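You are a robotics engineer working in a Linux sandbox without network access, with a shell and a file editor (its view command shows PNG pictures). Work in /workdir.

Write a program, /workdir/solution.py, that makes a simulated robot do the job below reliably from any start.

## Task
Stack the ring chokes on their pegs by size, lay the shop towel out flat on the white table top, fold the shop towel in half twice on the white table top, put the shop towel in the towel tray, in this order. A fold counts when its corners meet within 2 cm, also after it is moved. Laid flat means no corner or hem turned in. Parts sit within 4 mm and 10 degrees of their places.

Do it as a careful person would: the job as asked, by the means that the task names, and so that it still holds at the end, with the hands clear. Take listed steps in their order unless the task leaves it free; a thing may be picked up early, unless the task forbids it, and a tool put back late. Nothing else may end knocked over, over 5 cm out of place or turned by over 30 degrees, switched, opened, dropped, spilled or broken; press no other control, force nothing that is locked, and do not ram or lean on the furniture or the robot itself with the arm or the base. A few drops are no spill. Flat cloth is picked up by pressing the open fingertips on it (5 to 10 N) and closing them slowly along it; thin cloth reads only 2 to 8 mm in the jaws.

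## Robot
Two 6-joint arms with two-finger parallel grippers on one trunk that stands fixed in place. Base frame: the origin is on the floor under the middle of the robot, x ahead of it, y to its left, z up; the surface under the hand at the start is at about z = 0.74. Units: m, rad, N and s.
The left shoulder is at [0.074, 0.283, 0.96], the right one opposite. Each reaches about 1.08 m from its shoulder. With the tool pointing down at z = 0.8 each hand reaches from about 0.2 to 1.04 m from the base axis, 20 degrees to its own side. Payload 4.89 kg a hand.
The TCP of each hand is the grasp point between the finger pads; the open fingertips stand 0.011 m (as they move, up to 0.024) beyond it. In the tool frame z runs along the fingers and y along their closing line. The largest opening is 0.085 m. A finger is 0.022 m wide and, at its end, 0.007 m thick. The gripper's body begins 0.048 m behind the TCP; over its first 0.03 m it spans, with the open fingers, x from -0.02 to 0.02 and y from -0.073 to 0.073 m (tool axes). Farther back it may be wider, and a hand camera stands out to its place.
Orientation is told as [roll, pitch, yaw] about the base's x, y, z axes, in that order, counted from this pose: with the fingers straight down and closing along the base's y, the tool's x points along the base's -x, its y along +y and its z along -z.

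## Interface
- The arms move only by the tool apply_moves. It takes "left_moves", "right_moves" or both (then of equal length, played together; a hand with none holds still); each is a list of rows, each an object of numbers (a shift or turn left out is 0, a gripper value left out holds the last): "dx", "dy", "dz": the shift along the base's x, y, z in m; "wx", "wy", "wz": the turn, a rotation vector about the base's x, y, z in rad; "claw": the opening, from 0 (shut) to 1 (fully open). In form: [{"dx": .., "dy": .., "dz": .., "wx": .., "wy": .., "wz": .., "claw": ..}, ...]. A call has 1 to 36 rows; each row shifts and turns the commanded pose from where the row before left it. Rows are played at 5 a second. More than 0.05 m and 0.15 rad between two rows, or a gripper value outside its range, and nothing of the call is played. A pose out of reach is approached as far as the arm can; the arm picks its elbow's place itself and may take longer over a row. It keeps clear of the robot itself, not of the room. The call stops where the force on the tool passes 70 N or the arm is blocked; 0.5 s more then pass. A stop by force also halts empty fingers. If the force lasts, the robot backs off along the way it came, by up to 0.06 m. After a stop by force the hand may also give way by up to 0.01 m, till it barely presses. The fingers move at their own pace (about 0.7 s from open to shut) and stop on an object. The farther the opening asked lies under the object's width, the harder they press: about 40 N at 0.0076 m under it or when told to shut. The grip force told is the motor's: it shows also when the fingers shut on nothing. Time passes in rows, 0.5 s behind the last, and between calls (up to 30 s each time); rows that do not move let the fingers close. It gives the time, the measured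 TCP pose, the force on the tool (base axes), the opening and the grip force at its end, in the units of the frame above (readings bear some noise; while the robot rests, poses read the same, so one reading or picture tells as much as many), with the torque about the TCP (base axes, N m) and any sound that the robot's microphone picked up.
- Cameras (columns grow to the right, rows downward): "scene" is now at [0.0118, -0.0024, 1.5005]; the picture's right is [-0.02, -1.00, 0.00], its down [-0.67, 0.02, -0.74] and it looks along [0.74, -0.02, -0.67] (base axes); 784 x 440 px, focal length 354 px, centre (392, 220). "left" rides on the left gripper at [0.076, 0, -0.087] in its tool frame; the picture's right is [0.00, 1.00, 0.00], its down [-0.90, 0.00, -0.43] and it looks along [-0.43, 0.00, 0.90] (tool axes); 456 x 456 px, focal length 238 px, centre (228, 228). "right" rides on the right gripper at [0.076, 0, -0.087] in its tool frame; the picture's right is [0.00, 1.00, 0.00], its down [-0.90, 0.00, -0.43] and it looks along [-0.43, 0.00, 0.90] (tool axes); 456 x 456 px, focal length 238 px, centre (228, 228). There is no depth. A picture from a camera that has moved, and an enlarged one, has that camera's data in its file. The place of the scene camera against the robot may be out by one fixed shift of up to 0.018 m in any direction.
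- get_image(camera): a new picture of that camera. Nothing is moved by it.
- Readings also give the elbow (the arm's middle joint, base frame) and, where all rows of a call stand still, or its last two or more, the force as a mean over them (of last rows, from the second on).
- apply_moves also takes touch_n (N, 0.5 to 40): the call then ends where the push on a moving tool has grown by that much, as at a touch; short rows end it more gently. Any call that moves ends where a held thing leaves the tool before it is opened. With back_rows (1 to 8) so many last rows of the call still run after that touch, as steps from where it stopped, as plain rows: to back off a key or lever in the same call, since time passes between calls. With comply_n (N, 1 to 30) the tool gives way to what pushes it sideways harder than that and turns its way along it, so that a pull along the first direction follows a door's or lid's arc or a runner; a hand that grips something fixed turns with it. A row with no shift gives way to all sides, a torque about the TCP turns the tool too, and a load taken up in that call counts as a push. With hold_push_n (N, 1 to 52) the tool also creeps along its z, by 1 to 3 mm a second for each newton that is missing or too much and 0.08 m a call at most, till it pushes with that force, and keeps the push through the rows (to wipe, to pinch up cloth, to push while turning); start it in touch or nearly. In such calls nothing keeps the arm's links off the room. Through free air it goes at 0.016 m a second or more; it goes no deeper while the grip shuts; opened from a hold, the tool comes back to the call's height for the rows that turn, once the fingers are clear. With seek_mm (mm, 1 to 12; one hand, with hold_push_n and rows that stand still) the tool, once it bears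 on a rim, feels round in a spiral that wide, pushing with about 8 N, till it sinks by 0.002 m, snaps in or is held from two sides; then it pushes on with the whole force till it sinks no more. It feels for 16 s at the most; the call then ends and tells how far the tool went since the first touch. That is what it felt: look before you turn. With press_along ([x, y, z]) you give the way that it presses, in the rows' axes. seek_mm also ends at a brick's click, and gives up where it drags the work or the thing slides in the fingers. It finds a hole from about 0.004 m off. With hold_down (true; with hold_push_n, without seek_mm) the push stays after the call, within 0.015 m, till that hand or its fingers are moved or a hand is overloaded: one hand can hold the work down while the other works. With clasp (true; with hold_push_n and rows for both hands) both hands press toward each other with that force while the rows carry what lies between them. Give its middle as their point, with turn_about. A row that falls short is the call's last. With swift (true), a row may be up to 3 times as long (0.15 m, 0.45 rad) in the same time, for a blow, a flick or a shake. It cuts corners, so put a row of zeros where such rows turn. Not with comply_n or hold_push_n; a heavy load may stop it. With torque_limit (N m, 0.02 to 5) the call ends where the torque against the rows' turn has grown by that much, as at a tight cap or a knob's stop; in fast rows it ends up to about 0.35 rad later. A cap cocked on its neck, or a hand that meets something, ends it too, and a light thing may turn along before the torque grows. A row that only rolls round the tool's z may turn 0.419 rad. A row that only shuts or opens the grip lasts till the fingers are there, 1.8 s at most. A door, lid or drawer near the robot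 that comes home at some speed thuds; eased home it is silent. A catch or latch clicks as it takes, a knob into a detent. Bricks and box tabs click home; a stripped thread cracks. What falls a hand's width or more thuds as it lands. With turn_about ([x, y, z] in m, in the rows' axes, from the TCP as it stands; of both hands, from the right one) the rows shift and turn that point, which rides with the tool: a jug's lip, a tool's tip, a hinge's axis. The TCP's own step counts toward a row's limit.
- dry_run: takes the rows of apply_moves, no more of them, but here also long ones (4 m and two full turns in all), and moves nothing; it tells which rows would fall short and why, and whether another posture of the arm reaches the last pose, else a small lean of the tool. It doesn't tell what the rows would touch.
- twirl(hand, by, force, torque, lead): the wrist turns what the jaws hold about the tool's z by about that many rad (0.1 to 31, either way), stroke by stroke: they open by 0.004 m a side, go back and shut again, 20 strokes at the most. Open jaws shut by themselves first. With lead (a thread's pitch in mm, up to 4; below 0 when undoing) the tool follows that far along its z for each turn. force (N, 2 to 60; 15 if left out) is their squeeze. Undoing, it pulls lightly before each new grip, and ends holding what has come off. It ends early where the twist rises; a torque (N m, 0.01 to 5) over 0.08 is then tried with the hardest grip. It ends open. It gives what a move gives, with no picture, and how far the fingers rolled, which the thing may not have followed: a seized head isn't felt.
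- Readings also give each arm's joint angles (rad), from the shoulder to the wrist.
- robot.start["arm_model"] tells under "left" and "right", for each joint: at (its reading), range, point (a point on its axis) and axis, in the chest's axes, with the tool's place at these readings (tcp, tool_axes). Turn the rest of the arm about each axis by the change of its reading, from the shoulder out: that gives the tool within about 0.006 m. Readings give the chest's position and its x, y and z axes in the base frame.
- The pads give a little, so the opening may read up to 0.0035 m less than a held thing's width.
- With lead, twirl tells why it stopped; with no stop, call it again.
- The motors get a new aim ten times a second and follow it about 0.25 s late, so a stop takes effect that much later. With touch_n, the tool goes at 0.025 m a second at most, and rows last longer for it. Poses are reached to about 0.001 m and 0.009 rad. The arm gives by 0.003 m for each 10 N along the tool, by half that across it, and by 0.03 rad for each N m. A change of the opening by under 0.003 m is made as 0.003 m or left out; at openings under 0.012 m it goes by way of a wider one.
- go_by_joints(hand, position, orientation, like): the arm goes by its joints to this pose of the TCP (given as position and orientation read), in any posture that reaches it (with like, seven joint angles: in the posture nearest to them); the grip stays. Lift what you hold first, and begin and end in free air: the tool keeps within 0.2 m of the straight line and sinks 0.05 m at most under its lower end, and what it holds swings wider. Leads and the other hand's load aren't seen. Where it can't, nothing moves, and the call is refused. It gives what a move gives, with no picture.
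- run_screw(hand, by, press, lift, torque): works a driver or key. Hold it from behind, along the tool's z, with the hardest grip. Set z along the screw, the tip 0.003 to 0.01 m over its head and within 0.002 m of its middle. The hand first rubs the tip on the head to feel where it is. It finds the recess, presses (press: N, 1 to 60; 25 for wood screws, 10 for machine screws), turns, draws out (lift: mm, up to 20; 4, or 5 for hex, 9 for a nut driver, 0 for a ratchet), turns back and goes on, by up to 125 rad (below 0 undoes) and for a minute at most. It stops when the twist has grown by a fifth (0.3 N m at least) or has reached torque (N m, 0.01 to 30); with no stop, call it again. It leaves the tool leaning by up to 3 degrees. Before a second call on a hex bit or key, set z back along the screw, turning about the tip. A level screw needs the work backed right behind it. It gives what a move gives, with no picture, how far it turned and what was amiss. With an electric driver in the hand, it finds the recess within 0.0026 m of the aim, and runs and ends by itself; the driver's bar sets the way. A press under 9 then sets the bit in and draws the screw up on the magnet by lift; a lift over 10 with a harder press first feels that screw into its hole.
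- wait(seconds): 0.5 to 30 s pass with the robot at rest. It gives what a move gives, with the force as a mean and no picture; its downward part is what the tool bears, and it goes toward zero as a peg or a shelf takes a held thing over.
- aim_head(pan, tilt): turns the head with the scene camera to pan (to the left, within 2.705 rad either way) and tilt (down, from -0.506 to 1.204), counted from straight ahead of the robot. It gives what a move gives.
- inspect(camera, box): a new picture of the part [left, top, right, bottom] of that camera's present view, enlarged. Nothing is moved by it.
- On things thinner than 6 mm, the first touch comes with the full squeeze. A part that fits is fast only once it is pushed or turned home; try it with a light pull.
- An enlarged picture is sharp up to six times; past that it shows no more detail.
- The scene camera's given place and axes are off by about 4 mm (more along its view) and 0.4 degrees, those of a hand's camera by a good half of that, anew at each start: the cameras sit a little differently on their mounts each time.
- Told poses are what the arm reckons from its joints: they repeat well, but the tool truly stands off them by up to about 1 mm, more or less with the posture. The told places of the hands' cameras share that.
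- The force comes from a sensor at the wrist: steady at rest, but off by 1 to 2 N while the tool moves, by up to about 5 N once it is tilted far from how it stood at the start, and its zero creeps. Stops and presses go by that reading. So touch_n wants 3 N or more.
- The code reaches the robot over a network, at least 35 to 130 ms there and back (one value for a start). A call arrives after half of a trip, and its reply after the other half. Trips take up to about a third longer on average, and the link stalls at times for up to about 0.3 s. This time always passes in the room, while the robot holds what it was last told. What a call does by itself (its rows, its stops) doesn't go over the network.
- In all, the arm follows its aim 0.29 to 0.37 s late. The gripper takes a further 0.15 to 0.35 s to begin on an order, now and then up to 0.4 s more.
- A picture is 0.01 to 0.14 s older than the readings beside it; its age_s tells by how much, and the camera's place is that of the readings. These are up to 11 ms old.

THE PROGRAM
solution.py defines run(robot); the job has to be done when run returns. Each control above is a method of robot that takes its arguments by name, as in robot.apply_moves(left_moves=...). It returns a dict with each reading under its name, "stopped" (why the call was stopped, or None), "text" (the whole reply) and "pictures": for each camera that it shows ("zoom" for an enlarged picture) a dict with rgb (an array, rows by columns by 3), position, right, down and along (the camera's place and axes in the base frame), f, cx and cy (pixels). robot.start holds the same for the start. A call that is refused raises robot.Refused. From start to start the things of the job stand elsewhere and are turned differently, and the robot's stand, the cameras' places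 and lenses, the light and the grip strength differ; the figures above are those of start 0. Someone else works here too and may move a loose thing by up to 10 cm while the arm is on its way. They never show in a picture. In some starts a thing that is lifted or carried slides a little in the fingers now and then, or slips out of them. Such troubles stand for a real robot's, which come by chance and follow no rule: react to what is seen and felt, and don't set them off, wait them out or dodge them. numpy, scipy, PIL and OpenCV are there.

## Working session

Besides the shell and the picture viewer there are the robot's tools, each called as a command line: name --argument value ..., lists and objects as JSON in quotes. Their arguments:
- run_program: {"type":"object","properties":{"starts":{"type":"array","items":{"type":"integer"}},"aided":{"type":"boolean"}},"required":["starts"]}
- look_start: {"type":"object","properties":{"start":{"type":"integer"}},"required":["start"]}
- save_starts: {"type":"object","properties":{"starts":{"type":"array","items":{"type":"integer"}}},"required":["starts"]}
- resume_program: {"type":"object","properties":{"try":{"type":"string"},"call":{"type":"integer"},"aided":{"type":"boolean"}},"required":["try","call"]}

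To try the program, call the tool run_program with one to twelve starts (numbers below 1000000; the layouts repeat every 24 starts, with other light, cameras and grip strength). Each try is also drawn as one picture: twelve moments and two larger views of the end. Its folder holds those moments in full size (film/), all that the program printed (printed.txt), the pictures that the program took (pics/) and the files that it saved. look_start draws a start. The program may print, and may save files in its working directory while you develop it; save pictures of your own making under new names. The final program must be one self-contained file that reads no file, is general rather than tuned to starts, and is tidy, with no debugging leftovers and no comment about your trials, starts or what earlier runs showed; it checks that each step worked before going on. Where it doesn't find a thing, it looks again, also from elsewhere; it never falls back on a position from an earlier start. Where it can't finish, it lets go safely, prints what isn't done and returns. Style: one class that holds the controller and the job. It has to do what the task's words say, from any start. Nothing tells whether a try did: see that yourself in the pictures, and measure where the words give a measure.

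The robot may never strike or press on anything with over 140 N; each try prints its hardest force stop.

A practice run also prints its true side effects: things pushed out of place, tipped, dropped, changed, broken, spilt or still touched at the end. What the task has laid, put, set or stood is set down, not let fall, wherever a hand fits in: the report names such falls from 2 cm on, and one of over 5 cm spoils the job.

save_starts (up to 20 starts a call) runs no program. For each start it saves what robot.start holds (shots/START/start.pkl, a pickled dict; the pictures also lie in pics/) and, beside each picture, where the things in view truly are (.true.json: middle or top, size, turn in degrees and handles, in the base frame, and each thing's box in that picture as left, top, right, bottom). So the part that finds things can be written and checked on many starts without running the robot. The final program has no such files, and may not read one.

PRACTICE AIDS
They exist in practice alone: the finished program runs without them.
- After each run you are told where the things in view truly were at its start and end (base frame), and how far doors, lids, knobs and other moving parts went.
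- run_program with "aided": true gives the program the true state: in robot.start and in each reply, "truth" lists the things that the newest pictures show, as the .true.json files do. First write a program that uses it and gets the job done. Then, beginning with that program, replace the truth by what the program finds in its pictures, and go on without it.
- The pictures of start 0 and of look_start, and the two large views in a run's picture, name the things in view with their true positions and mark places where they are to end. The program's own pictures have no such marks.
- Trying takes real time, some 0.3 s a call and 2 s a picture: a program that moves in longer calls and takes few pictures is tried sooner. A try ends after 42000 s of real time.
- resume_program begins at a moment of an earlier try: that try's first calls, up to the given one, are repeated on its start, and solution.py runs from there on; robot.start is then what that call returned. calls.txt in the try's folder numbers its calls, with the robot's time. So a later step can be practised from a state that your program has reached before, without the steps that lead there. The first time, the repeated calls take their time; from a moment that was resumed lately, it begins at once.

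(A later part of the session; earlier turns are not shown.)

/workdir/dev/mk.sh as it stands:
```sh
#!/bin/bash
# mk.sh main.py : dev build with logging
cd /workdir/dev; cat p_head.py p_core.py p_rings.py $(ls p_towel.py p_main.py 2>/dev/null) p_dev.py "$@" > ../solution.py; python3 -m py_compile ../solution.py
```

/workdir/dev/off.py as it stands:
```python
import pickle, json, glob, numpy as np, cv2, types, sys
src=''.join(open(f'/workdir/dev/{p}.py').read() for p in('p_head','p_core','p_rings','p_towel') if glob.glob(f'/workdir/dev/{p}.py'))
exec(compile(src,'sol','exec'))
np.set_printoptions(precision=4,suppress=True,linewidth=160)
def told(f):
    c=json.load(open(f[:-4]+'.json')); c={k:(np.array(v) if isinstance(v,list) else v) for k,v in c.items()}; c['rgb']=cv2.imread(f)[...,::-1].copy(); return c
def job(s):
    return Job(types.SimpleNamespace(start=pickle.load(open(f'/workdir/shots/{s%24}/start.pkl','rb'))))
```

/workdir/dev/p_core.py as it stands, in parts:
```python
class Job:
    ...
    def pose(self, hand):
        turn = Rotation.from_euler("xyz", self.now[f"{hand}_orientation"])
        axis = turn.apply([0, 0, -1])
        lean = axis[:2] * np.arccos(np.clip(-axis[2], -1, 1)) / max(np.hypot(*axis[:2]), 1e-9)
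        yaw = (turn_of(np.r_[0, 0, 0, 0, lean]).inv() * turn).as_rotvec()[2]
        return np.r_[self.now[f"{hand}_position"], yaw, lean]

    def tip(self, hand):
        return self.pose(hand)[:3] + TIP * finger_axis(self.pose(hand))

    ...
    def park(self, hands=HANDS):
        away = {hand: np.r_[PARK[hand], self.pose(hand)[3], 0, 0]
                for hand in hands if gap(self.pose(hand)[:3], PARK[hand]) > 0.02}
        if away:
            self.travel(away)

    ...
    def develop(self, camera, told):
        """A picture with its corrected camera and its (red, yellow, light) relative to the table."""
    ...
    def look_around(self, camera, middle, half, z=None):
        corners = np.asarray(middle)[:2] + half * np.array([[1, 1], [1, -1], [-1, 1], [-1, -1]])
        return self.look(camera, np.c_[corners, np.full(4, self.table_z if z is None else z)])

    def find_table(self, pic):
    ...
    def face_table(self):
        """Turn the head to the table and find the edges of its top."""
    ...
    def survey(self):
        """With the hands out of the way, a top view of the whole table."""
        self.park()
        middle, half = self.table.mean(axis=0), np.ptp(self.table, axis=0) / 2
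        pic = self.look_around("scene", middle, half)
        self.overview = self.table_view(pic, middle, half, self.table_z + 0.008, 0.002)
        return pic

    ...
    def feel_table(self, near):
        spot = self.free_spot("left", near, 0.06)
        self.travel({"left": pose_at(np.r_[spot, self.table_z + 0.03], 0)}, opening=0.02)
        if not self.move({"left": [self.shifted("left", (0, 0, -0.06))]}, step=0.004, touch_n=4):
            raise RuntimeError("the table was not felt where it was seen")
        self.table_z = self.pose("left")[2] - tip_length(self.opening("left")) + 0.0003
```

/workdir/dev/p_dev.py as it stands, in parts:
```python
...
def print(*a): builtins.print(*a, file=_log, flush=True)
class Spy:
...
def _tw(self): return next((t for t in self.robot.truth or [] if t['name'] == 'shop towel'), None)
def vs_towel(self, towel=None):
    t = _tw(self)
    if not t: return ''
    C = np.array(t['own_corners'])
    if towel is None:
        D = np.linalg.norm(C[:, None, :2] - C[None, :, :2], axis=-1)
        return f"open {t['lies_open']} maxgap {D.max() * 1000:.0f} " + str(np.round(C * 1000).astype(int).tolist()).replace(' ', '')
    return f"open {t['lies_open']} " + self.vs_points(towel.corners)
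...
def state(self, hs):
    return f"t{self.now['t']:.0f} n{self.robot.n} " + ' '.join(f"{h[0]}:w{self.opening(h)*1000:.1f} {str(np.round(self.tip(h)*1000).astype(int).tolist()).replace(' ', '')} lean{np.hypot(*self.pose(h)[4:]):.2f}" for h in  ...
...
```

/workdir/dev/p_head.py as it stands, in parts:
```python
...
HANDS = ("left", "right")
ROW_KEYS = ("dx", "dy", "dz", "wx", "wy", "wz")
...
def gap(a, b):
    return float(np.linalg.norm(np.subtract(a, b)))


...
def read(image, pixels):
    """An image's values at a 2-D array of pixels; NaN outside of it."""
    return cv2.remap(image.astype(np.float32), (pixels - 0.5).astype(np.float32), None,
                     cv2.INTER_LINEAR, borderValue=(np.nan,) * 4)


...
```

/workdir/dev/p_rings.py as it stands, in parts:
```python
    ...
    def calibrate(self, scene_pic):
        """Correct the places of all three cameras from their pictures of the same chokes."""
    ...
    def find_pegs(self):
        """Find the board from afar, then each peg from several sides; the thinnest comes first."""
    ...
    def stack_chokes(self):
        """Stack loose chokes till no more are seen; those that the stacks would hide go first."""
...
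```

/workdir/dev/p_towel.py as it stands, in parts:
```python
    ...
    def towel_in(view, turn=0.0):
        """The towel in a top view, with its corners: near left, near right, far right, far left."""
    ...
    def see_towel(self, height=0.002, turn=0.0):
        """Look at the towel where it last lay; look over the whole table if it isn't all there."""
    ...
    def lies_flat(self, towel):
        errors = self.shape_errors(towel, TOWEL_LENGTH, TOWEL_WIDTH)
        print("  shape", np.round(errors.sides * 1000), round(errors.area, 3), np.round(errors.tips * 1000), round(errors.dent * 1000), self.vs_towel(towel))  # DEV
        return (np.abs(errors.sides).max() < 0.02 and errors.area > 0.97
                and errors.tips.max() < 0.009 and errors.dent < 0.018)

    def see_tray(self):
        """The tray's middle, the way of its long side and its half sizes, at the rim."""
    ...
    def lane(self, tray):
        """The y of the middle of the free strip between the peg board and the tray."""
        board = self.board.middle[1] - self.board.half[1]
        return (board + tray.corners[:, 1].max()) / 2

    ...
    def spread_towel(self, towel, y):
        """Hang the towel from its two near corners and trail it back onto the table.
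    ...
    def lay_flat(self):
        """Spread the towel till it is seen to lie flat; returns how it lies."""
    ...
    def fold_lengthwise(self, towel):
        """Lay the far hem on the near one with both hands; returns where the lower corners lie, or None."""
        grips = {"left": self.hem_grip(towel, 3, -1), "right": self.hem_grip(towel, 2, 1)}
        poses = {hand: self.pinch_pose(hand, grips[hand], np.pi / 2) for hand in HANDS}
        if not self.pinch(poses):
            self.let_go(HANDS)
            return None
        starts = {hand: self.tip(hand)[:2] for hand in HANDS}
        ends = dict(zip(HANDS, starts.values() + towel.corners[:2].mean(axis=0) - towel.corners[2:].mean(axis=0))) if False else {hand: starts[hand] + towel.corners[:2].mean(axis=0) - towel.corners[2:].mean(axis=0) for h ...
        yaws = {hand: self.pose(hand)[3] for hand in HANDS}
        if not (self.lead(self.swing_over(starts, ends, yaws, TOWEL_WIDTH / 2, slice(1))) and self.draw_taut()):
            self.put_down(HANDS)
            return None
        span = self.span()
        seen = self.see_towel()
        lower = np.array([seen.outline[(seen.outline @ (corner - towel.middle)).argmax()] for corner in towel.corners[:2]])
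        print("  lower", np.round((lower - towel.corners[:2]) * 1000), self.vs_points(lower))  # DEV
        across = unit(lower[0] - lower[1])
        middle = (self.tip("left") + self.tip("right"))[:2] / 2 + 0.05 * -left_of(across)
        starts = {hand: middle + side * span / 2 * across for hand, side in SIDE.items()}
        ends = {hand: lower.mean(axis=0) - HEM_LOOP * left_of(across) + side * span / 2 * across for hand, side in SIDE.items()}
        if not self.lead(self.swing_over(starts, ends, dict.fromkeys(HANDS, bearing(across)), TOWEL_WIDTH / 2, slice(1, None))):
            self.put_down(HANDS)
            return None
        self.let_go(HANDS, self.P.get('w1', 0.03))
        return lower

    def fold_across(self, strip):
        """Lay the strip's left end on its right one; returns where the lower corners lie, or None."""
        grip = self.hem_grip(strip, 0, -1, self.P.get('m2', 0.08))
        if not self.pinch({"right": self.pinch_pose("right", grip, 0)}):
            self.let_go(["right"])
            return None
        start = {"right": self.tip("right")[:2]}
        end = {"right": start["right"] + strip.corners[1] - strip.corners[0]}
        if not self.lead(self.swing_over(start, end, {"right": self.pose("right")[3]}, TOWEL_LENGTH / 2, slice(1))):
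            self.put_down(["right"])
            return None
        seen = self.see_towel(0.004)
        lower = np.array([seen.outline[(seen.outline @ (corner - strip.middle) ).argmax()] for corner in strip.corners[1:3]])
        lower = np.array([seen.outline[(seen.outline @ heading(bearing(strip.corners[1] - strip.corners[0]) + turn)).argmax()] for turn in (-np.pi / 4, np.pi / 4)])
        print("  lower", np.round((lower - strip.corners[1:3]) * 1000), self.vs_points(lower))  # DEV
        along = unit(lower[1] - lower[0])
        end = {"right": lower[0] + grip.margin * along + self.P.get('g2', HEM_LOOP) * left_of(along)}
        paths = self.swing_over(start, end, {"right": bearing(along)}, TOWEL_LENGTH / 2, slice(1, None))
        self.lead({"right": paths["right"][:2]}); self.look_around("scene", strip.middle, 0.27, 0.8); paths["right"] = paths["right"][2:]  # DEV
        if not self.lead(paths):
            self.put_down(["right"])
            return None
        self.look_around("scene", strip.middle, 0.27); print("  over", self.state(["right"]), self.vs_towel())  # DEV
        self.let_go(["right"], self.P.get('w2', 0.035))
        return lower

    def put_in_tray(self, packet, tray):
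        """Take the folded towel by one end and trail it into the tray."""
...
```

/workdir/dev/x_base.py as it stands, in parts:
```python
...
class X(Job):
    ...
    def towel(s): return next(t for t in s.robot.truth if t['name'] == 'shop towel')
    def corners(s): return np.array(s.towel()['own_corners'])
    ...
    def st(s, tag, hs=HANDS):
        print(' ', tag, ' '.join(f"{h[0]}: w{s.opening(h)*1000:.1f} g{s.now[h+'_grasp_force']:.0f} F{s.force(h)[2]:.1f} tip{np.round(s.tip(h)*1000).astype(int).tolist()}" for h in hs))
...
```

```bash
cd /workdir; python3 - <<'E'
s=open('dev/p_towel.py').read()
old=s[s.index("        ends = dict(zip(HANDS, starts.values()"):s.index("        yaws = {hand: self.pose(hand)[3] for hand in HANDS}")]
s=s.replace(old,"        ends = {hand: starts[hand] + towel.corners[:2].mean(axis=0) - towel.corners[2:].mean(axis=0) for hand in HANDS}\n")
s=s.replace("        lower = np.array([seen.outline[(seen.outline @ (corner - strip.middle) ).argmax()] for corner in strip.corners[1:3]])\n","")
s=s.replace("errors.area > 0.97","errors.area > 0.98")
open('dev/p_towel.py','w').write(s+("\n" if not s.endswith("\n") else ""))
E
cat > dev/mock.py <<'E'
# kinematic mock to shake out exceptions and signs
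from off import *
import builtins
class Mock:
    class Refused(Exception): pass
    def __init__(s, n=0):
        s.start = pickle.load(open(f'/workdir/shots/{n}/start.pkl','rb')); s.st = {k:v for k,v in s.start.items() if k not in('pictures','arm_model')}; s.n=0; s.truth=None; s.verbose=True
    def apply_moves(s, **k):
        s.n+=1; st=dict(s.st); st['stopped']=None; st['text']=''
        L=[len(k[h+'_moves']) for h in HANDS if h+'_moves' in k]; assert len(set(L))==1 and 1<=L[0]<=36, L
        for h in HANDS:
            for r in k.get(h+'_moves',[]):
                d=np.array([r.get(a,0) for a in ROW_KEYS]); assert np.linalg.norm(d[:3])<=.05 and np.linalg.norm(d[3:])<=.15,d
                st[h+'_position']=np.array(st[h+'_position'])+d[:3]
                st[h+'_orientation']=(Rotation.from_rotvec(d[3:])*Rotation.from_euler('xyz',st[h+'_orientation'])).as_euler('xyz')
                if 'claw' in r: assert 0<=r['claw']<=1; st[h+'_gripper_width']=max(.002,r['claw']*.085)
        sp=gap(st['left_position'][:2],st['right_position'][:2]); T=3.0*(sp>.42)*(sp<.5)
        st['left_force']=[0,-T,0]; st['right_force']=[0,T,0]
        st['t']+=L[0]*.2+.6; s.st=st; return st
def fake(corners):
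    cell=.001; mid=np.mean(corners,axis=0); steps=np.arange(-310,311)*cell
    xy=np.stack(np.meshgrid(steps,steps,indexing='ij'),-1)+mid
    m=np.zeros(xy.shape[:2],np.uint8); cv2.fillPoly(m,[np.round((np.array(corners)-xy[0,0])/cell)[:,::-1].astype(np.int32)],1)
    col=np.zeros(xy.shape[:2]+(3,),np.float32); col[m>0]=(.6,.02,0)
    return Job.towel_in(SimpleNamespace(xy=xy,cell=cell,colours=col))
def rect(x0,x1,y0,y1): return [(x0,y1),(x0,y0),(x1,y0),(x1,y1)]
def mkjob(n=0):
    j=Job(Mock(n)); j.P={}; j.table=np.array([[.6,-.77],[1.18,.51]])
    j.board=SimpleNamespace(middle=np.array([.92,.235]),across=np.array([1.,0]),half=np.array([.04,.1]))
    j.vs_towel=j.vs_points=lambda *a:''
    j.state=lambda hs:' '.join(f"{h[0]}:{np.round(j.tip(h)*1000).astype(int).tolist()} yaw{j.pose(h)[3]:.2f} lean{np.round(j.pose(h)[4:],2)}" for h in hs)
    j.look_around=lambda *a,**k:None
    mv=j.move
    def move(paths,**k):
        r=mv(paths,**k)
        if j.robot.verbose: print('     >',j.state(paths))
        return r
    j.move=move
    return j
TRAY=SimpleNamespace(middle=np.array([.795,-.535]),along=np.array([1.,0]),corners=np.array(rect(.64,.95,-.67,-.40)),half=np.array([.155,.135]))
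E
cat > dev/t10.py <<'E'
from mock import *
j=mkjob(); j.park()
print('lane',j.lane(TRAY))
print('F'); j.spread_towel(fake(rect(.66,1.0,-.3,.05)),-.13); j.park()
flat=fake(rect(.612,.955,-.358,.098)); print(j.lies_flat(flat))
j.see_towel=lambda *a:fake(rect(.63,.90,-.358,.098))
print('fold1'); j.fold_lengthwise(flat); j.park()
j.see_towel=lambda *a:fake(rect(.63,.80,-.378,.0))
print('fold2'); j.fold_across(fake(rect(.63,.8,-.358,.098))); j.park()
print('tray'); j.put_in_tray(fake(rect(.63,.8,-.378,-.15)),TRAY); j.park()
j.P['end']='crease'
print('tray'); j.put_in_tray(fake(rect(.63,.8,-.378,-.15)),TRAY); j.park()
print(j.now['t'])
E
python3 dev/t10.py
```

```text
     > l:[500, 420, 996] yaw0.00 lean[0. 0.] r:[460, -550, 996] yaw0.00 lean[0. 0.]
lane -0.1325
F
     > l:[674, 38, 760] yaw-1.57 lean[0. 0.] r:[674, -288, 760] yaw1.57 lean[0. 0.]
     > l:[674, 38, 746] yaw-1.57 lean[0. 0.] r:[674, -288, 746] yaw1.57 lean[0. 0.]
     > l:[674, 38, 754] yaw-1.57 lean[0. 0.] r:[674, -288, 754] yaw1.57 lean[0. 0.]
  pinch l:[674, 38, 754] yaw-1.57 lean[0. 0.] r:[674, -288, 754] yaw1.57 lean[0. 0.]
     > l:[674, 28, 800] yaw-1.57 lean[0. 0.] r:[674, -288, 800] yaw1.57 lean[0. 0.]
     > l:[674, 107, 800] yaw-1.57 lean[0. 0.] r:[674, -368, 800] yaw1.57 lean[0. 0.]
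  taut 0.475 3.0 0.0
     > l:[674, 105, 800] yaw-1.57 lean[0. 0.] r:[674, -365, 800] yaw1.57 lean[0. 0.]
  taut 0.4708 3.0
     > l:[620, 105, 1095] yaw-1.57 lean[0. 0.] r:[620, -365, 1095] yaw1.57 lean[0. 0.]
  hang 1 l:[620, 105, 1095] yaw-1.57 lean[0. 0.] r:[620, -365, 1095] yaw1.57 lean[0. 0.]
     > l:[935, 105, 746] yaw-1.57 lean[ 0.03 -0.01] r:[935, -365, 746] yaw1.57 lean[0. 0.]
     > l:[974, 106, 786] yaw-1.57 lean[ 0.03 -0.01] r:[975, -365, 786] yaw1.57 lean[0. 0.]
     > l:[500, 420, 996] yaw-1.57 lean[-0.  0.] r:[460, -550, 996] yaw1.57 lean[-0. -0.]
  shape [ 0.  2. -0.  2.] 1.019 [1. 1. 1. 1.] 0 
True
fold1
     > l:[941, 86, 760] yaw1.57 lean[ 0.   -0.27] r:[941, -345, 760] yaw1.57 lean[-0. -0.]
     > l:[941, 86, 749] yaw1.57 lean[ 0.   -0.27] r:[941, -345, 746] yaw1.57 lean[-0. -0.]
     > l:[941, 86, 757] yaw1.57 lean[ 0.   -0.27] r:[941, -345, 754] yaw1.57 lean[-0. -0.]
  pinch l:[941, 86, 757] yaw1.57 lean[ 0.   -0.27] r:[941, -345, 754] yaw1.57 lean[-0. -0.]
     > l:[890, 86, 802] yaw1.57 lean[0.1 0. ] r:[890, -345, 802] yaw1.57 lean[0.1 0. ]
     > l:[890, 108, 802] yaw1.57 lean[0.1 0. ] r:[890, -367, 802] yaw1.57 lean[0.1 0. ]
  taut 0.475 2.0 1.0
     > l:[890, 107, 802] yaw1.57 lean[0.1 0. ] r:[890, -367, 802] yaw1.57 lean[0.1 0. ]
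  taut 0.4733 2.0
  lower [[19.  0.]
 [19. -0.]] 
     > l:[661, 107, 754] yaw1.57 lean[0.55 0.  ] r:[661, -367, 754] yaw1.57 lean[0.55 0.  ]
     > l:[640, 107, 788] yaw1.57 lean[0.55 0.  ] r:[640, -367, 788] yaw1.57 lean[0.55 0.  ]
     > l:[500, 420, 996] yaw1.57 lean[-0. -0.] r:[460, -550, 996] yaw1.57 lean[-0. -0.]
fold2
     > r:[711, 84, 760] yaw-0.00 lean[-0.  0.]
     > r:[711, 84, 746] yaw-0.00 lean[-0.  0.]
     > r:[711, 84, 754] yaw-0.00 lean[-0.  0.]
  pinch r:[711, 84, 754] yaw-0.00 lean[-0.  0.]
     > r:[711, 16, 818] yaw0.00 lean[-0.   0.1]
  lower [[ -0. -20.]
 [ -0. -20.]] 
     > r:[711, -175, 909] yaw0.00 lean[-0.   0.4]
     > r:[711, -347, 754] yaw0.00 lean[-0.    0.55]
  over r:[711, -347, 754] yaw0.00 lean[-0.    0.55] 
     > r:[711, -368, 788] yaw0.00 lean[-0.    0.55]
     > r:[460, -550, 996] yaw0.00 lean[-0. -0.]
tray
     > r:[711, -364, 760] yaw0.00 lean[-0. -0.]
     > r:[711, -364, 746] yaw0.00 lean[-0. -0.]
     > r:[711, -364, 754] yaw0.00 lean[-0. -0.]
  pinch r:[711, -364, 754] yaw0.00 lean[-0. -0.]
     > r:[671, -535, 1008] yaw1.57 lean[ 0. -0.]
  hang r:[671, -535, 1008] yaw1.57 lean[ 0. -0.] 
     > r:[879, -535, 754] yaw1.57 lean[ 0. -0.]
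     > r:[879, -535, 794] yaw1.57 lean[ 0. -0.]
     > r:[460, -550, 996] yaw1.57 lean[ 0. -0.]
tray
     > r:[711, -164, 760] yaw-0.00 lean[-0. -0.]
     > r:[711, -164, 746] yaw0.00 lean[-0. -0.]
     > r:[711, -164, 754] yaw0.00 lean[-0. -0.]
  pinch r:[711, -164, 754] yaw0.00 lean[-0. -0.]
     > r:[919, -535, 1008] yaw1.57 lean[ 0.03 -0.  ]
  hang r:[919, -535, 1008] yaw1.57 lean[ 0.03 -0.  ] 
     > r:[711, -535, 754] yaw1.57 lean[-0.  0.]
     > r:[711, -535, 794] yaw1.57 lean[-0.  0.]
     > r:[460, -550, 996] yaw1.57 lean[-0.  0.]
143.00000000000006
```

```bash
cd /workdir; cat > dev/m_all.py <<'E'

def start_no(job):
    M={0.68195853: 0, 0.55486599: 1, 0.61155852: 2, 0.57885576: 3, 0.56176049: 4, 0.55285867: 5, 0.5183513: 6, 0.54235302: 7, 0.67415687: 8, 0.64956822: 9, 0.63737033: 10, 0.57556285: 11, 0.69096143: 12, 0.61746569: 13, 0.67575349: 14, 0.57746182: 15, 0.55845132: 16, 0.55236207: 17, 0.59376589: 18, 0.53375754: 19, 0.52436469: 20, 0.60935282: 21, 0.51826973: 22, 0.5137521: 23}
    s=job.robot.start; k=s['left_position'][0]+s['right_position'][0]*1e-4
    return M[min(M,key=lambda a:abs(a-k))]
def show(job, tag, height):
    job.park(); t = job.see_towel(height); job.look_around('scene', t.middle, 0.16 if tag != 'F1' else 0.25)
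    print(tag, job.state([]), job.vs_towel(), 'seen', np.round(t.corners * 1000).astype(int).tolist(), 'top', _tw(job) and _tw(job)['top_z'])
    return t
def run(robot):
    T = time.time()
    job = Job(Spy(robot)); n = start_no(job)
    job.P = dict(passes=7, end='hems' if n % 2 else 'crease')
    try:
        job.face_table()
        job.survey()
        job.feel_table(np.array([0.72, 0.15])); print('table', job.table.ravel(), job.table_z)
        job.calibrate(job.survey()); print({k: np.round(v * 1000, 1) for k, v in job.mount.items()}, job.now['t'], time.time() - T)
        job.table = job.find_table(job.develop('scene', job.scene)); print(job.table.ravel())
        job.find_pegs(); print(job.board, job.pegs, job.now['t'], time.time() - T)
        try: job.stack_chokes()
        except RuntimeError as e: print('ERR', e)
        print('RINGS', job.state([]), time.time() - T)
        for _ in range(3):
            towel = job.lay_flat()
            print('FLAT', job.state([]), time.time() - T)
            if job.fold_lengthwise(towel) is not None: break
            job.park()
        else: raise RuntimeError('fold1')
        for _ in range(3):
            strip = show(job, 'F1', 0.004)
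            if job.fold_across(strip) is not None: break
        else: raise RuntimeError('fold2')
        for _ in range(3):
            packet = show(job, 'F2', 0.006)
            tray = job.see_tray(); print('tray', tray.middle, tray.along, tray.half)
            if job.put_in_tray(packet, tray): break
        job.park(); job.look_around('scene', tray.middle, 0.17); print('END', job.vs_towel(), _tw(job))
    except RuntimeError as e:
        print('ERR', e); builtins.print('ERR', e)
    print('end', job.now['t'], time.time() - T, job.robot.n)
E
dev/mk.sh m_all.py
```

```text
(no output)
```

run_program --starts '[0,1,2,3,4,5,6,8,15,23]' --aided true

```text
start 0: the program ran to its end; ended at 602 s after 322 calls; force stops 0; side effects: none; picture: runs/013_start0/film.png
truly, at the start (base frame, m): large ring choke middle [0.66, 0.425, 0.749], turned 59.0 degrees; large ring choke middle [0.755, 0.327, 0.749], turned -101.0 degrees; large ring choke middle [0.776, 0.099, 0.749], turned -94.0 degrees; medium ring choke middle [0.668, 0.302, 0.748], turned -71.0 degrees; medium ring choke middle [0.684, 0.082, 0.748], turned -166.0 degrees; medium ring choke middle [0.979, 0.407, 0.748], turned 124.0 degrees; small ring choke middle [0.643, 0.179, 0.746], turned -84.0 degrees; small ring choke middle [0.78, 0.436, 0.746], turned -174.0 degrees; small ring choke middle [0.809, 0.217, 0.746], turned -11.0 degrees; shop towel middle [0.862, -0.163, 0.746], its own corners [[0.658, -0.142, 0.741], [0.777, -0.345, 0.741], [1.069, -0.196, 0.741], [0.963, -0.005, 0.741]], 46% lying open; white table top top [0.89, -0.13, 0.74], turned -90.0 degrees; towel tray top [0.795, -0.535, 0.744], turned -90.0 degrees
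truly, at the end (base frame, m): large ring choke middle [0.92, 0.309, 0.802], turned 53.0 degrees; large ring choke middle [0.921, 0.31, 0.784], turned -111.0 degrees; large ring choke middle [0.921, 0.309, 0.767], turned -90.0 degrees; medium ring choke middle [0.919, 0.239, 0.797], turned -71.0 degrees; medium ring choke middle [0.92, 0.239, 0.781], turned -161.0 degrees; medium ring choke middle [0.92, 0.239, 0.766], turned 144.0 degrees; small ring choke middle [0.919, 0.179, 0.789], turned -85.0 degrees; small ring choke middle [0.919, 0.179, 0.777], turned 178.0 degrees; small ring choke middle [0.92, 0.179, 0.764], turned -12.0 degrees; shop towel middle [0.754, -0.102, 0.742], its own corners [[0.9, 0.146, 0.761], [0.943, -0.298, 0.755], [0.608, -0.349, 0.744], [0.613, 0.08, 0.743]], 92% lying open; white table top top [0.89, -0.13, 0.74], turned -90.0 degrees; towel tray top [0.795, -0.535, 0.744], turned -90.0 degrees; towel tray middle [0.795, -0.535, 0.757], turned -90.0 degrees
ERR the shop towel does not lie flat

start 1: the program ran to its end; ended at 655 s after 338 calls; force stops 0; side effects: none; picture: runs/013_start1/film.png
truly, at the start (base frame, m): large ring choke middle [0.63, 0.366, 0.749], turned -155.0 degrees; large ring choke middle [0.758, 0.3, 0.749], turned -113.0 degrees; large ring choke middle [0.874, 0.083, 0.749], turned 127.0 degrees; medium ring choke middle [0.66, 0.263, 0.748], turned 169.0 degrees; medium ring choke middle [0.788, 0.036, 0.748], turned -74.0 degrees; medium ring choke middle [0.912, 0.418, 0.748], turned 142.0 degrees; small ring choke middle [0.708, 0.035, 0.746], turned -167.0 degrees; small ring choke middle [0.785, 0.432, 0.746], turned 108.0 degrees; small ring choke middle [0.762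, 0.222, 0.746], turned -146.0 degrees; shop towel middle [0.813, -0.123, 0.747], its own corners [[0.66, 0.015, 0.741], [0.637, -0.218, 0.741], [0.959, -0.277, 0.741], [0.988, -0.056, 0.741]], 45% lying open; white table top top [0.89, -0.13, 0.74], turned -90.0 degrees; towel tray top [0.795, -0.535, 0.744], turned -90.0 degrees
truly, at the end (base frame, m): large ring choke middle [0.921, 0.309, 0.802], turned -143.0 degrees; large ring choke middle [0.921, 0.309, 0.784], turned -113.0 degrees; large ring choke middle [0.921, 0.309, 0.767], turned 125.0 degrees; medium ring choke middle [0.921, 0.239, 0.797], turned 167.0 degrees; medium ring choke middle [0.921, 0.239, 0.781], turned -80.0 degrees; medium ring choke middle [0.921, 0.239, 0.766], turned 141.0 degrees; small ring choke middle [0.92, 0.179, 0.789], turned -160.0 degrees; small ring choke middle [0.92, 0.18, 0.764], turned 107.0 degrees; small ring choke middle [0.921, 0.179, 0.777], turned -146.0 degrees; shop towel middle [0.741, -0.108, 0.742], its own corners [[0.876, 0.15, 0.742], [0.93, -0.302, 0.752], [0.633, -0.35, 0.742], [0.614, 0.076, 0.742]], 86% lying open; white table top top [0.89, -0.13, 0.74], turned -90.0 degrees; towel tray top [0.795, -0.535, 0.744], turned -90.0 degrees; towel tray middle [0.795, -0.535, 0.757], turned -90.0 degrees
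ERR the shop towel does not lie flat

start 2: the program ran to its end; ended at 553 s after 264 calls; force stops 0; side effects: none; picture: runs/013_start2/film.png
truly, at the start (base frame, m): large ring choke middle [0.67, 0.418, 0.749], turned -149.0 degrees; large ring choke middle [0.725, 0.254, 0.749], turned -30.0 degrees; large ring choke middle [0.836, 0.14, 0.749], turned -113.0 degrees; medium ring choke middle [0.663, 0.341, 0.748], turned 97.0 degrees; medium ring choke middle [0.78, 0.046, 0.748], turned -114.0 degrees; medium ring choke middle [0.827, 0.349, 0.748], turned 35.0 degrees; small ring choke middle [0.633, 0.065, 0.746], turned -54.0 degrees; small ring choke middle [0.818, 0.426, 0.746], turned 112.0 degrees; small ring choke middle [0.76, 0.177, 0.746], turned -42.0 degrees; shop towel middle [0.798, -0.127, 0.746], its own corners [[0.622, -0.022, 0.741], [0.644, -0.256, 0.741], [0.972, -0.247, 0.742], [0.957, -0.028, 0.741]], 45% lying open; white table top top [0.89, -0.13, 0.74], turned -90.0 degrees; towel tray top [0.795, -0.535, 0.744], turned -90.0 degrees; towel tray middle [0.795, -0.535, 0.757], turned -90.0 degrees
truly, at the end (base frame, m): large ring choke middle [0.92, 0.309, 0.802], turned -150.0 degrees; large ring choke middle [0.92, 0.308, 0.784], turned -31.0 degrees; large ring choke middle [0.92, 0.308, 0.767], turned -74.0 degrees; medium ring choke middle [0.92, 0.238, 0.797], turned 95.0 degrees; medium ring choke middle [0.92, 0.239, 0.781], turned -115.0 degrees; medium ring choke middle [0.921, 0.239, 0.766], turned 18.0 degrees; small ring choke middle [0.92, 0.178, 0.789], turned -55.0 degrees; small ring choke middle [0.92, 0.179, 0.764], turned 122.0 degrees; small ring choke middle [0.92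, 0.179, 0.777], turned -55.0 degrees; shop towel middle [0.822, -0.447, 0.767], its own corners [[0.849, -0.381, 0.741], [0.772, -0.392, 0.741], [0.762, -0.404, 0.745], [0.819, -0.576, 0.745]], 23% lying open; white table top top [0.89, -0.13, 0.74], turned -90.0 degrees; towel tray top [0.795, -0.535, 0.744], turned -90.0 degrees; towel tray middle [0.795, -0.535, 0.757], turned -90.0 degrees

start 3: the program ran to its end; ended at 589 s after 305 calls; force stops 0; side effects: none; picture: runs/013_start3/film.png
truly, at the start (base frame, m): large ring choke middle [0.65, 0.452, 0.749], turned 166.0 degrees; large ring choke middle [0.82, 0.327, 0.749], turned -83.0 degrees; large ring choke middle [0.739, 0.07, 0.749], turned -51.0 degrees; medium ring choke middle [0.647, 0.37, 0.748], turned -44.0 degrees; medium ring choke middle [0.746, 0.186, 0.748], turned -67.0 degrees; medium ring choke middle [0.829, 0.411, 0.748], turned 34.0 degrees; small ring choke middle [0.651, 0.132, 0.746], turned -77.0 degrees; small ring choke middle [0.737, 0.292, 0.746], turned -118.0 degrees; small ring choke middle [0.814, 0.231, 0.746], turned -66.0 degrees; shop towel middle [0.901, -0.111, 0.746], its own corners [[0.751, 0.03, 0.741], [0.721, -0.201, 0.741], [1.046, -0.26, 0.741], [1.077, -0.047, 0.741]], 45% lying open; white table top top [0.89, -0.13, 0.74], turned -90.0 degrees; towel tray top [0.795, -0.535, 0.744], turned -90.0 degrees
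truly, at the end (base frame, m): large ring choke middle [0.921, 0.309, 0.802], turned 163.0 degrees; large ring choke middle [0.92, 0.308, 0.767], turned -34.0 degrees; large ring choke middle [0.92, 0.309, 0.784], turned -72.0 degrees; medium ring choke middle [0.921, 0.239, 0.797], turned -46.0 degrees; medium ring choke middle [0.921, 0.239, 0.781], turned -67.0 degrees; medium ring choke middle [0.921, 0.239, 0.766], turned 32.0 degrees; small ring choke middle [0.921, 0.18, 0.789], turned -78.0 degrees; small ring choke middle [0.921, 0.179, 0.777], turned -121.0 degrees; small ring choke middle [0.919, 0.179, 0.764], turned -67.0 degrees; shop towel middle [0.75, -0.094, 0.742], its own corners [[0.895, 0.151, 0.768], [0.941, -0.283, 0.758], [0.604, -0.343, 0.741], [0.614, 0.08, 0.751]], 94% lying open; white table top top [0.89, -0.13, 0.74], turned -90.0 degrees; towel tray top [0.795, -0.535, 0.744], turned -90.0 degrees; towel tray middle [0.795, -0.535, 0.757], turned -90.0 degrees
ERR the shop towel does not lie flat

start 4: the program ran to its end; ended at 617 s after 324 calls; force stops 0; side effects: none; picture: runs/013_start4/film.png
truly, at the start (base frame, m): large ring choke middle [0.645, 0.464, 0.749], turned -91.0 degrees; large ring choke middle [0.804, 0.404, 0.749], turned 80.0 degrees; large ring choke middle [0.718, 0.059, 0.749], turned -81.0 degrees; medium ring choke middle [0.73, 0.287, 0.748], turned -63.0 degrees; medium ring choke middle [0.845, 0.065, 0.748], turned -87.0 degrees; medium ring choke middle [1.008, 0.353, 0.748], turned 151.0 degrees; small ring choke middle [0.792, 0.152, 0.746], turned -79.0 degrees; small ring choke middle [0.828, 0.323, 0.746], turned 46.0 degrees; small ring choke middle [0.776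, 0.222, 0.746], turned -97.0 degrees; shop towel middle [0.836, -0.093, 0.746], its own corners [[0.644, -0.02, 0.741], [0.707, -0.248, 0.741], [1.028, -0.18, 0.741], [0.975, 0.033, 0.741]], 46% lying open; white table top top [0.89, -0.13, 0.74], turned -90.0 degrees; towel tray top [0.795, -0.535, 0.744], turned -90.0 degrees; towel tray middle [0.795, -0.535, 0.757], turned -90.0 degrees
truly, at the end (base frame, m): large ring choke middle [0.919, 0.309, 0.802], turned -90.0 degrees; large ring choke middle [0.92, 0.309, 0.767], turned 81.0 degrees; large ring choke middle [0.919, 0.308, 0.784], turned -81.0 degrees; medium ring choke middle [0.92, 0.238, 0.781], turned -62.0 degrees; medium ring choke middle [0.92, 0.238, 0.766], turned -89.0 degrees; medium ring choke middle [0.92, 0.239, 0.797], turned 71.0 degrees; small ring choke middle [0.921, 0.179, 0.777], turned -80.0 degrees; small ring choke middle [0.92, 0.178, 0.764], turned 90.0 degrees; small ring choke middle [0.919, 0.178, 0.789], turned -97.0 degrees; shop towel middle [0.702, -0.143, 0.744], its own corners [[0.623, 0.112, 0.751], [0.647, -0.301, 0.741], [0.819, -0.397, 0.741], [0.881, 0.059, 0.745]], 75% lying open; white table top top [0.89, -0.13, 0.74], turned -90.0 degrees; towel tray top [0.795, -0.535, 0.744], turned -90.0 degrees; towel tray middle [0.795, -0.535, 0.757], turned -90.0 degrees
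ERR the shop towel does not lie flat

start 5: the program ran to its end; ended at 496 s after 252 calls; force stops 0; side effects: none; picture: runs/013_start5/film.png
truly, at the start (base frame, m): large ring choke middle [0.659, 0.383, 0.749], turned -88.0 degrees; large ring choke middle [0.747, 0.268, 0.749], turned -85.0 degrees; large ring choke middle [0.819, 0.127, 0.749], turned -131.0 degrees; medium ring choke middle [0.65, 0.274, 0.748], turned -107.0 degrees; medium ring choke middle [0.723, 0.09, 0.748], turned 102.0 degrees; medium ring choke middle [0.829, 0.376, 0.748], turned 36.0 degrees; small ring choke middle [0.647, 0.165, 0.746], turned 93.0 degrees; small ring choke middle [0.753, 0.394, 0.746], turned 5.0 degrees; small ring choke middle [0.844, 0.305, 0.746], turned -35.0 degrees; shop towel middle [0.848, -0.108, 0.747], its own corners [[0.674, 0.0, 0.741], [0.693, -0.236, 0.741], [1.019, -0.232, 0.743], [1.008, -0.011, 0.741]], 45% lying open; white table top top [0.89, -0.13, 0.74], turned -90.0 degrees; towel tray top [0.795, -0.535, 0.744], turned -90.0 degrees
truly, at the end (base frame, m): large ring choke middle [0.92, 0.309, 0.802], turned -90.0 degrees; large ring choke middle [0.92, 0.309, 0.784], turned -86.0 degrees; large ring choke middle [0.92, 0.308, 0.767], turned -121.0 degrees; medium ring choke middle [0.919, 0.239, 0.797], turned -107.0 degrees; medium ring choke middle [0.919, 0.239, 0.781], turned 101.0 degrees; medium ring choke middle [0.919, 0.239, 0.766], turned 36.0 degrees; small ring choke middle [0.92, 0.179, 0.789], turned 90.0 degrees; small ring choke middle [0.92, 0.179, 0.777], turned 19.0 degrees; small ring choke middle [0.92, 0.179, 0.764], turned -124.0 degrees; shop towel middle [0.708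, -0.481, 0.759], its own corners [[0.61, -0.482, 0.751], [0.886, -0.591, 0.747], [0.874, -0.612, 0.745], [0.63, -0.525, 0.758]], 34% lying open; white table top top [0.89, -0.13, 0.74], turned -90.0 degrees; towel tray top [0.795, -0.535, 0.744], turned -90.0 degrees; towel tray middle [0.795, -0.535, 0.757], turned -90.0 degrees

start 6: the program ran to its end; ended at 511 s after 276 calls; force stops 0; side effects: none; picture: runs/013_start6/film.png
truly, at the start (base frame, m): large ring choke middle [0.653, 0.364, 0.749], turned 96.0 degrees; large ring choke middle [0.754, 0.308, 0.749], turned 64.0 degrees; large ring choke middle [0.9, 0.084, 0.749], turned -156.0 degrees; medium ring choke middle [0.655, 0.26, 0.748], turned -96.0 degrees; medium ring choke middle [0.749, 0.108, 0.748], turned -80.0 degrees; medium ring choke middle [0.883, 0.42, 0.748], turned 32.0 degrees; small ring choke middle [0.685, 0.093, 0.746], turned -154.0 degrees; small ring choke middle [0.724, 0.41, 0.746], turned 85.0 degrees; small ring choke middle [0.803, 0.183, 0.746], turned -65.0 degrees; shop towel middle [0.85, -0.111, 0.746], its own corners [[0.681, 0.006, 0.741], [0.689, -0.232, 0.741], [1.016, -0.24, 0.741], [1.014, -0.023, 0.741]], 45% lying open; white table top top [0.89, -0.13, 0.74], turned -90.0 degrees; towel tray top [0.795, -0.535, 0.744], turned -90.0 degrees
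truly, at the end (base frame, m): large ring choke middle [0.92, 0.309, 0.802], turned 90.0 degrees; large ring choke middle [0.919, 0.309, 0.784], turned 59.0 degrees; large ring choke middle [0.919, 0.309, 0.767], turned -157.0 degrees; medium ring choke middle [0.92, 0.239, 0.797], turned -95.0 degrees; medium ring choke middle [0.92, 0.238, 0.781], turned -60.0 degrees; medium ring choke middle [0.92, 0.239, 0.766], turned 54.0 degrees; small ring choke middle [0.92, 0.179, 0.789], turned -155.0 degrees; small ring choke middle [0.92, 0.179, 0.777], turned 89.0 degrees; small ring choke middle [0.92, 0.179, 0.764], turned -65.0 degrees; shop towel middle [0.829, -0.472, 0.766], its own corners [[0.848, -0.584, 0.745], [0.774, -0.349, 0.741], [0.799, -0.439, 0.754], [0.799, -0.556, 0.747]], 25% lying open; white table top top [0.89, -0.13, 0.74], turned -90.0 degrees; towel tray top [0.795, -0.535, 0.744], turned -90.0 degrees; towel tray middle [0.795, -0.535, 0.757], turned -90.0 degrees

start 8: the program ran to its end; ended at 492 s after 260 calls; force stops 0; side effects: none; picture: runs/013_start8/film.png
truly, at the start (base frame, m): large ring choke middle [0.728, 0.455, 0.749], turned 13.0 degrees; large ring choke middle [0.705, 0.231, 0.749], turned -48.0 degrees; large ring choke middle [0.743, 0.03, 0.749], turned -52.0 degrees; medium ring choke middle [0.622, 0.201, 0.748], turned 9.0 degrees; medium ring choke middle [0.825, 0.13, 0.748], turned -72.0 degrees; medium ring choke middle [0.832, 0.31, 0.748], turned -9.0 degrees; small ring choke middle [0.711, 0.111, 0.746], turned 103.0 degrees; small ring choke middle [0.681, 0.367, 0.746], turned -5.0 degrees; small ring choke middle [0.828, 0.239, 0.746], turned 20.0 degrees; shop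 towel middle [0.877, -0.164, 0.746], its own corners [[0.681, -0.103, 0.741], [0.758, -0.327, 0.741], [1.074, -0.239, 0.742], [1.007, -0.031, 0.741]], 45% lying open; white table top top [0.89, -0.13, 0.74], turned -90.0 degrees; towel tray top [0.795, -0.535, 0.744], turned -90.0 degrees
truly, at the end (base frame, m): large ring choke middle [0.92, 0.309, 0.784], turned 14.0 degrees; large ring choke middle [0.92, 0.309, 0.802], turned -48.0 degrees; large ring choke middle [0.921, 0.309, 0.767], turned -54.0 degrees; medium ring choke middle [0.92, 0.238, 0.797], turned 10.0 degrees; medium ring choke middle [0.92, 0.238, 0.766], turned -53.0 degrees; medium ring choke middle [0.92, 0.239, 0.781], turned 61.0 degrees; small ring choke middle [0.92, 0.179, 0.777], turned 102.0 degrees; small ring choke middle [0.92, 0.178, 0.789], turned -6.0 degrees; small ring choke middle [0.921, 0.179, 0.764], turned 62.0 degrees; shop towel middle [0.82, -0.461, 0.762], its own corners [[0.876, -0.545, 0.745], [0.754, -0.335, 0.741], [0.787, -0.505, 0.745], [0.787, -0.586, 0.753]], 27% lying open; white table top top [0.89, -0.13, 0.74], turned -90.0 degrees; towel tray top [0.795, -0.535, 0.744], turned -90.0 degrees; towel tray middle [0.795, -0.535, 0.757], turned -90.0 degrees

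start 15: the program ran to its end; ended at 601 s after 329 calls; force stops 0; side effects: none; picture: runs/013_start15/film.png
truly, at the start (base frame, m): large ring choke middle [0.63, 0.386, 0.749], turned 142.0 degrees; large ring choke middle [0.733, 0.307, 0.749], turned -81.0 degrees; large ring choke middle [0.849, 0.12, 0.749], turned 40.0 degrees; medium ring choke middle [0.659, 0.205, 0.748], turned -84.0 degrees; medium ring choke middle [0.739, 0.163, 0.748], turned -3.0 degrees; medium ring choke middle [0.821, 0.431, 0.748], turned 166.0 degrees; small ring choke middle [0.752, 0.222, 0.746], turned -163.0 degrees; small ring choke middle [0.812, 0.333, 0.746], turned 66.0 degrees; small ring choke middle [0.83, 0.228, 0.746], turned -131.0 degrees; shop towel middle [0.82, -0.121, 0.746], its own corners [[0.638, -0.027, 0.741], [0.675, -0.26, 0.741], [1.002, -0.222, 0.741], [0.972, -0.012, 0.741]], 45% lying open; white table top top [0.89, -0.08, 0.74], turned -90.0 degrees; towel tray top [0.795, -0.485, 0.744], turned -90.0 degrees
truly, at the end (base frame, m): large ring choke middle [0.921, 0.359, 0.802], turned 140.0 degrees; large ring choke middle [0.921, 0.36, 0.784], turned -81.0 degrees; large ring choke middle [0.921, 0.359, 0.767], turned 40.0 degrees; medium ring choke middle [0.921, 0.289, 0.797], turned -86.0 degrees; medium ring choke middle [0.921, 0.288, 0.781], turned -14.0 degrees; medium ring choke middle [0.919, 0.289, 0.766], turned 164.0 degrees; small ring choke middle [0.92, 0.229, 0.789], turned -162.0 degrees; small ring choke middle [0.92, 0.229, 0.777], turned 56.0 degrees; small ring choke middle [0.92, 0.229, 0.764], turned -71.0 degrees; shop towel middle [0.69, -0.501, 0.732], its own corners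 [[0.596, -0.623, 0.632], [0.889, -0.528, 0.758], [0.874, -0.49, 0.745], [0.608, -0.579, 0.619]], 33% lying open; white table top top [0.89, -0.08, 0.74], turned -90.0 degrees; towel tray top [0.795, -0.485, 0.744], turned -90.0 degrees; towel tray middle [0.795, -0.485, 0.757], turned -90.0 degrees

start 23: the program ran to its end; ended at 532 s after 271 calls; force stops 0; side effects: none; picture: runs/013_start23/film.png
truly, at the start (base frame, m): large ring choke middle [0.703, 0.489, 0.749], turned -166.0 degrees; large ring choke middle [0.723, 0.301, 0.749], turned -103.0 degrees; large ring choke middle [0.897, 0.106, 0.749], turned -62.0 degrees; medium ring choke middle [0.647, 0.312, 0.748], turned 90.0 degrees; medium ring choke middle [0.781, 0.112, 0.748], turned -71.0 degrees; medium ring choke middle [0.863, 0.433, 0.748], turned -146.0 degrees; small ring choke middle [0.703, 0.138, 0.746], turned 145.0 degrees; small ring choke middle [0.789, 0.416, 0.746], turned -131.0 degrees; small ring choke middle [0.798, 0.318, 0.746], turned 24.0 degrees; shop towel middle [0.806, -0.041, 0.747], its own corners [[0.603, -0.006, 0.741], [0.714, -0.22, 0.741], [1.012, -0.089, 0.742], [0.928, 0.098, 0.758]], 46% lying open; white table top top [0.89, -0.08, 0.74], turned -90.0 degrees; towel tray top [0.795, -0.485, 0.744], turned -90.0 degrees
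truly, at the end (base frame, m): large ring choke middle [0.92, 0.359, 0.784], turned -162.0 degrees; large ring choke middle [0.92, 0.359, 0.767], turned -133.0 degrees; large ring choke middle [0.919, 0.359, 0.802], turned -61.0 degrees; medium ring choke middle [0.919, 0.289, 0.797], turned 90.0 degrees; medium ring choke middle [0.92, 0.289, 0.781], turned -74.0 degrees; medium ring choke middle [0.92, 0.289, 0.766], turned -145.0 degrees; small ring choke middle [0.92, 0.23, 0.789], turned 145.0 degrees; small ring choke middle [0.919, 0.229, 0.777], turned -126.0 degrees; small ring choke middle [0.92, 0.229, 0.764], turned 17.0 degrees; shop towel middle [0.711, -0.411, 0.76], its own corners [[0.597, -0.394, 0.766], [0.86, -0.547, 0.745], [0.864, -0.529, 0.745], [0.62, -0.443, 0.759]], 32% lying open; white table top top [0.89, -0.08, 0.74], turned -90.0 degrees; towel tray top [0.795, -0.485, 0.744], turned -90.0 degrees; towel tray middle [0.795, -0.485, 0.757], turned -90.0 degrees
```

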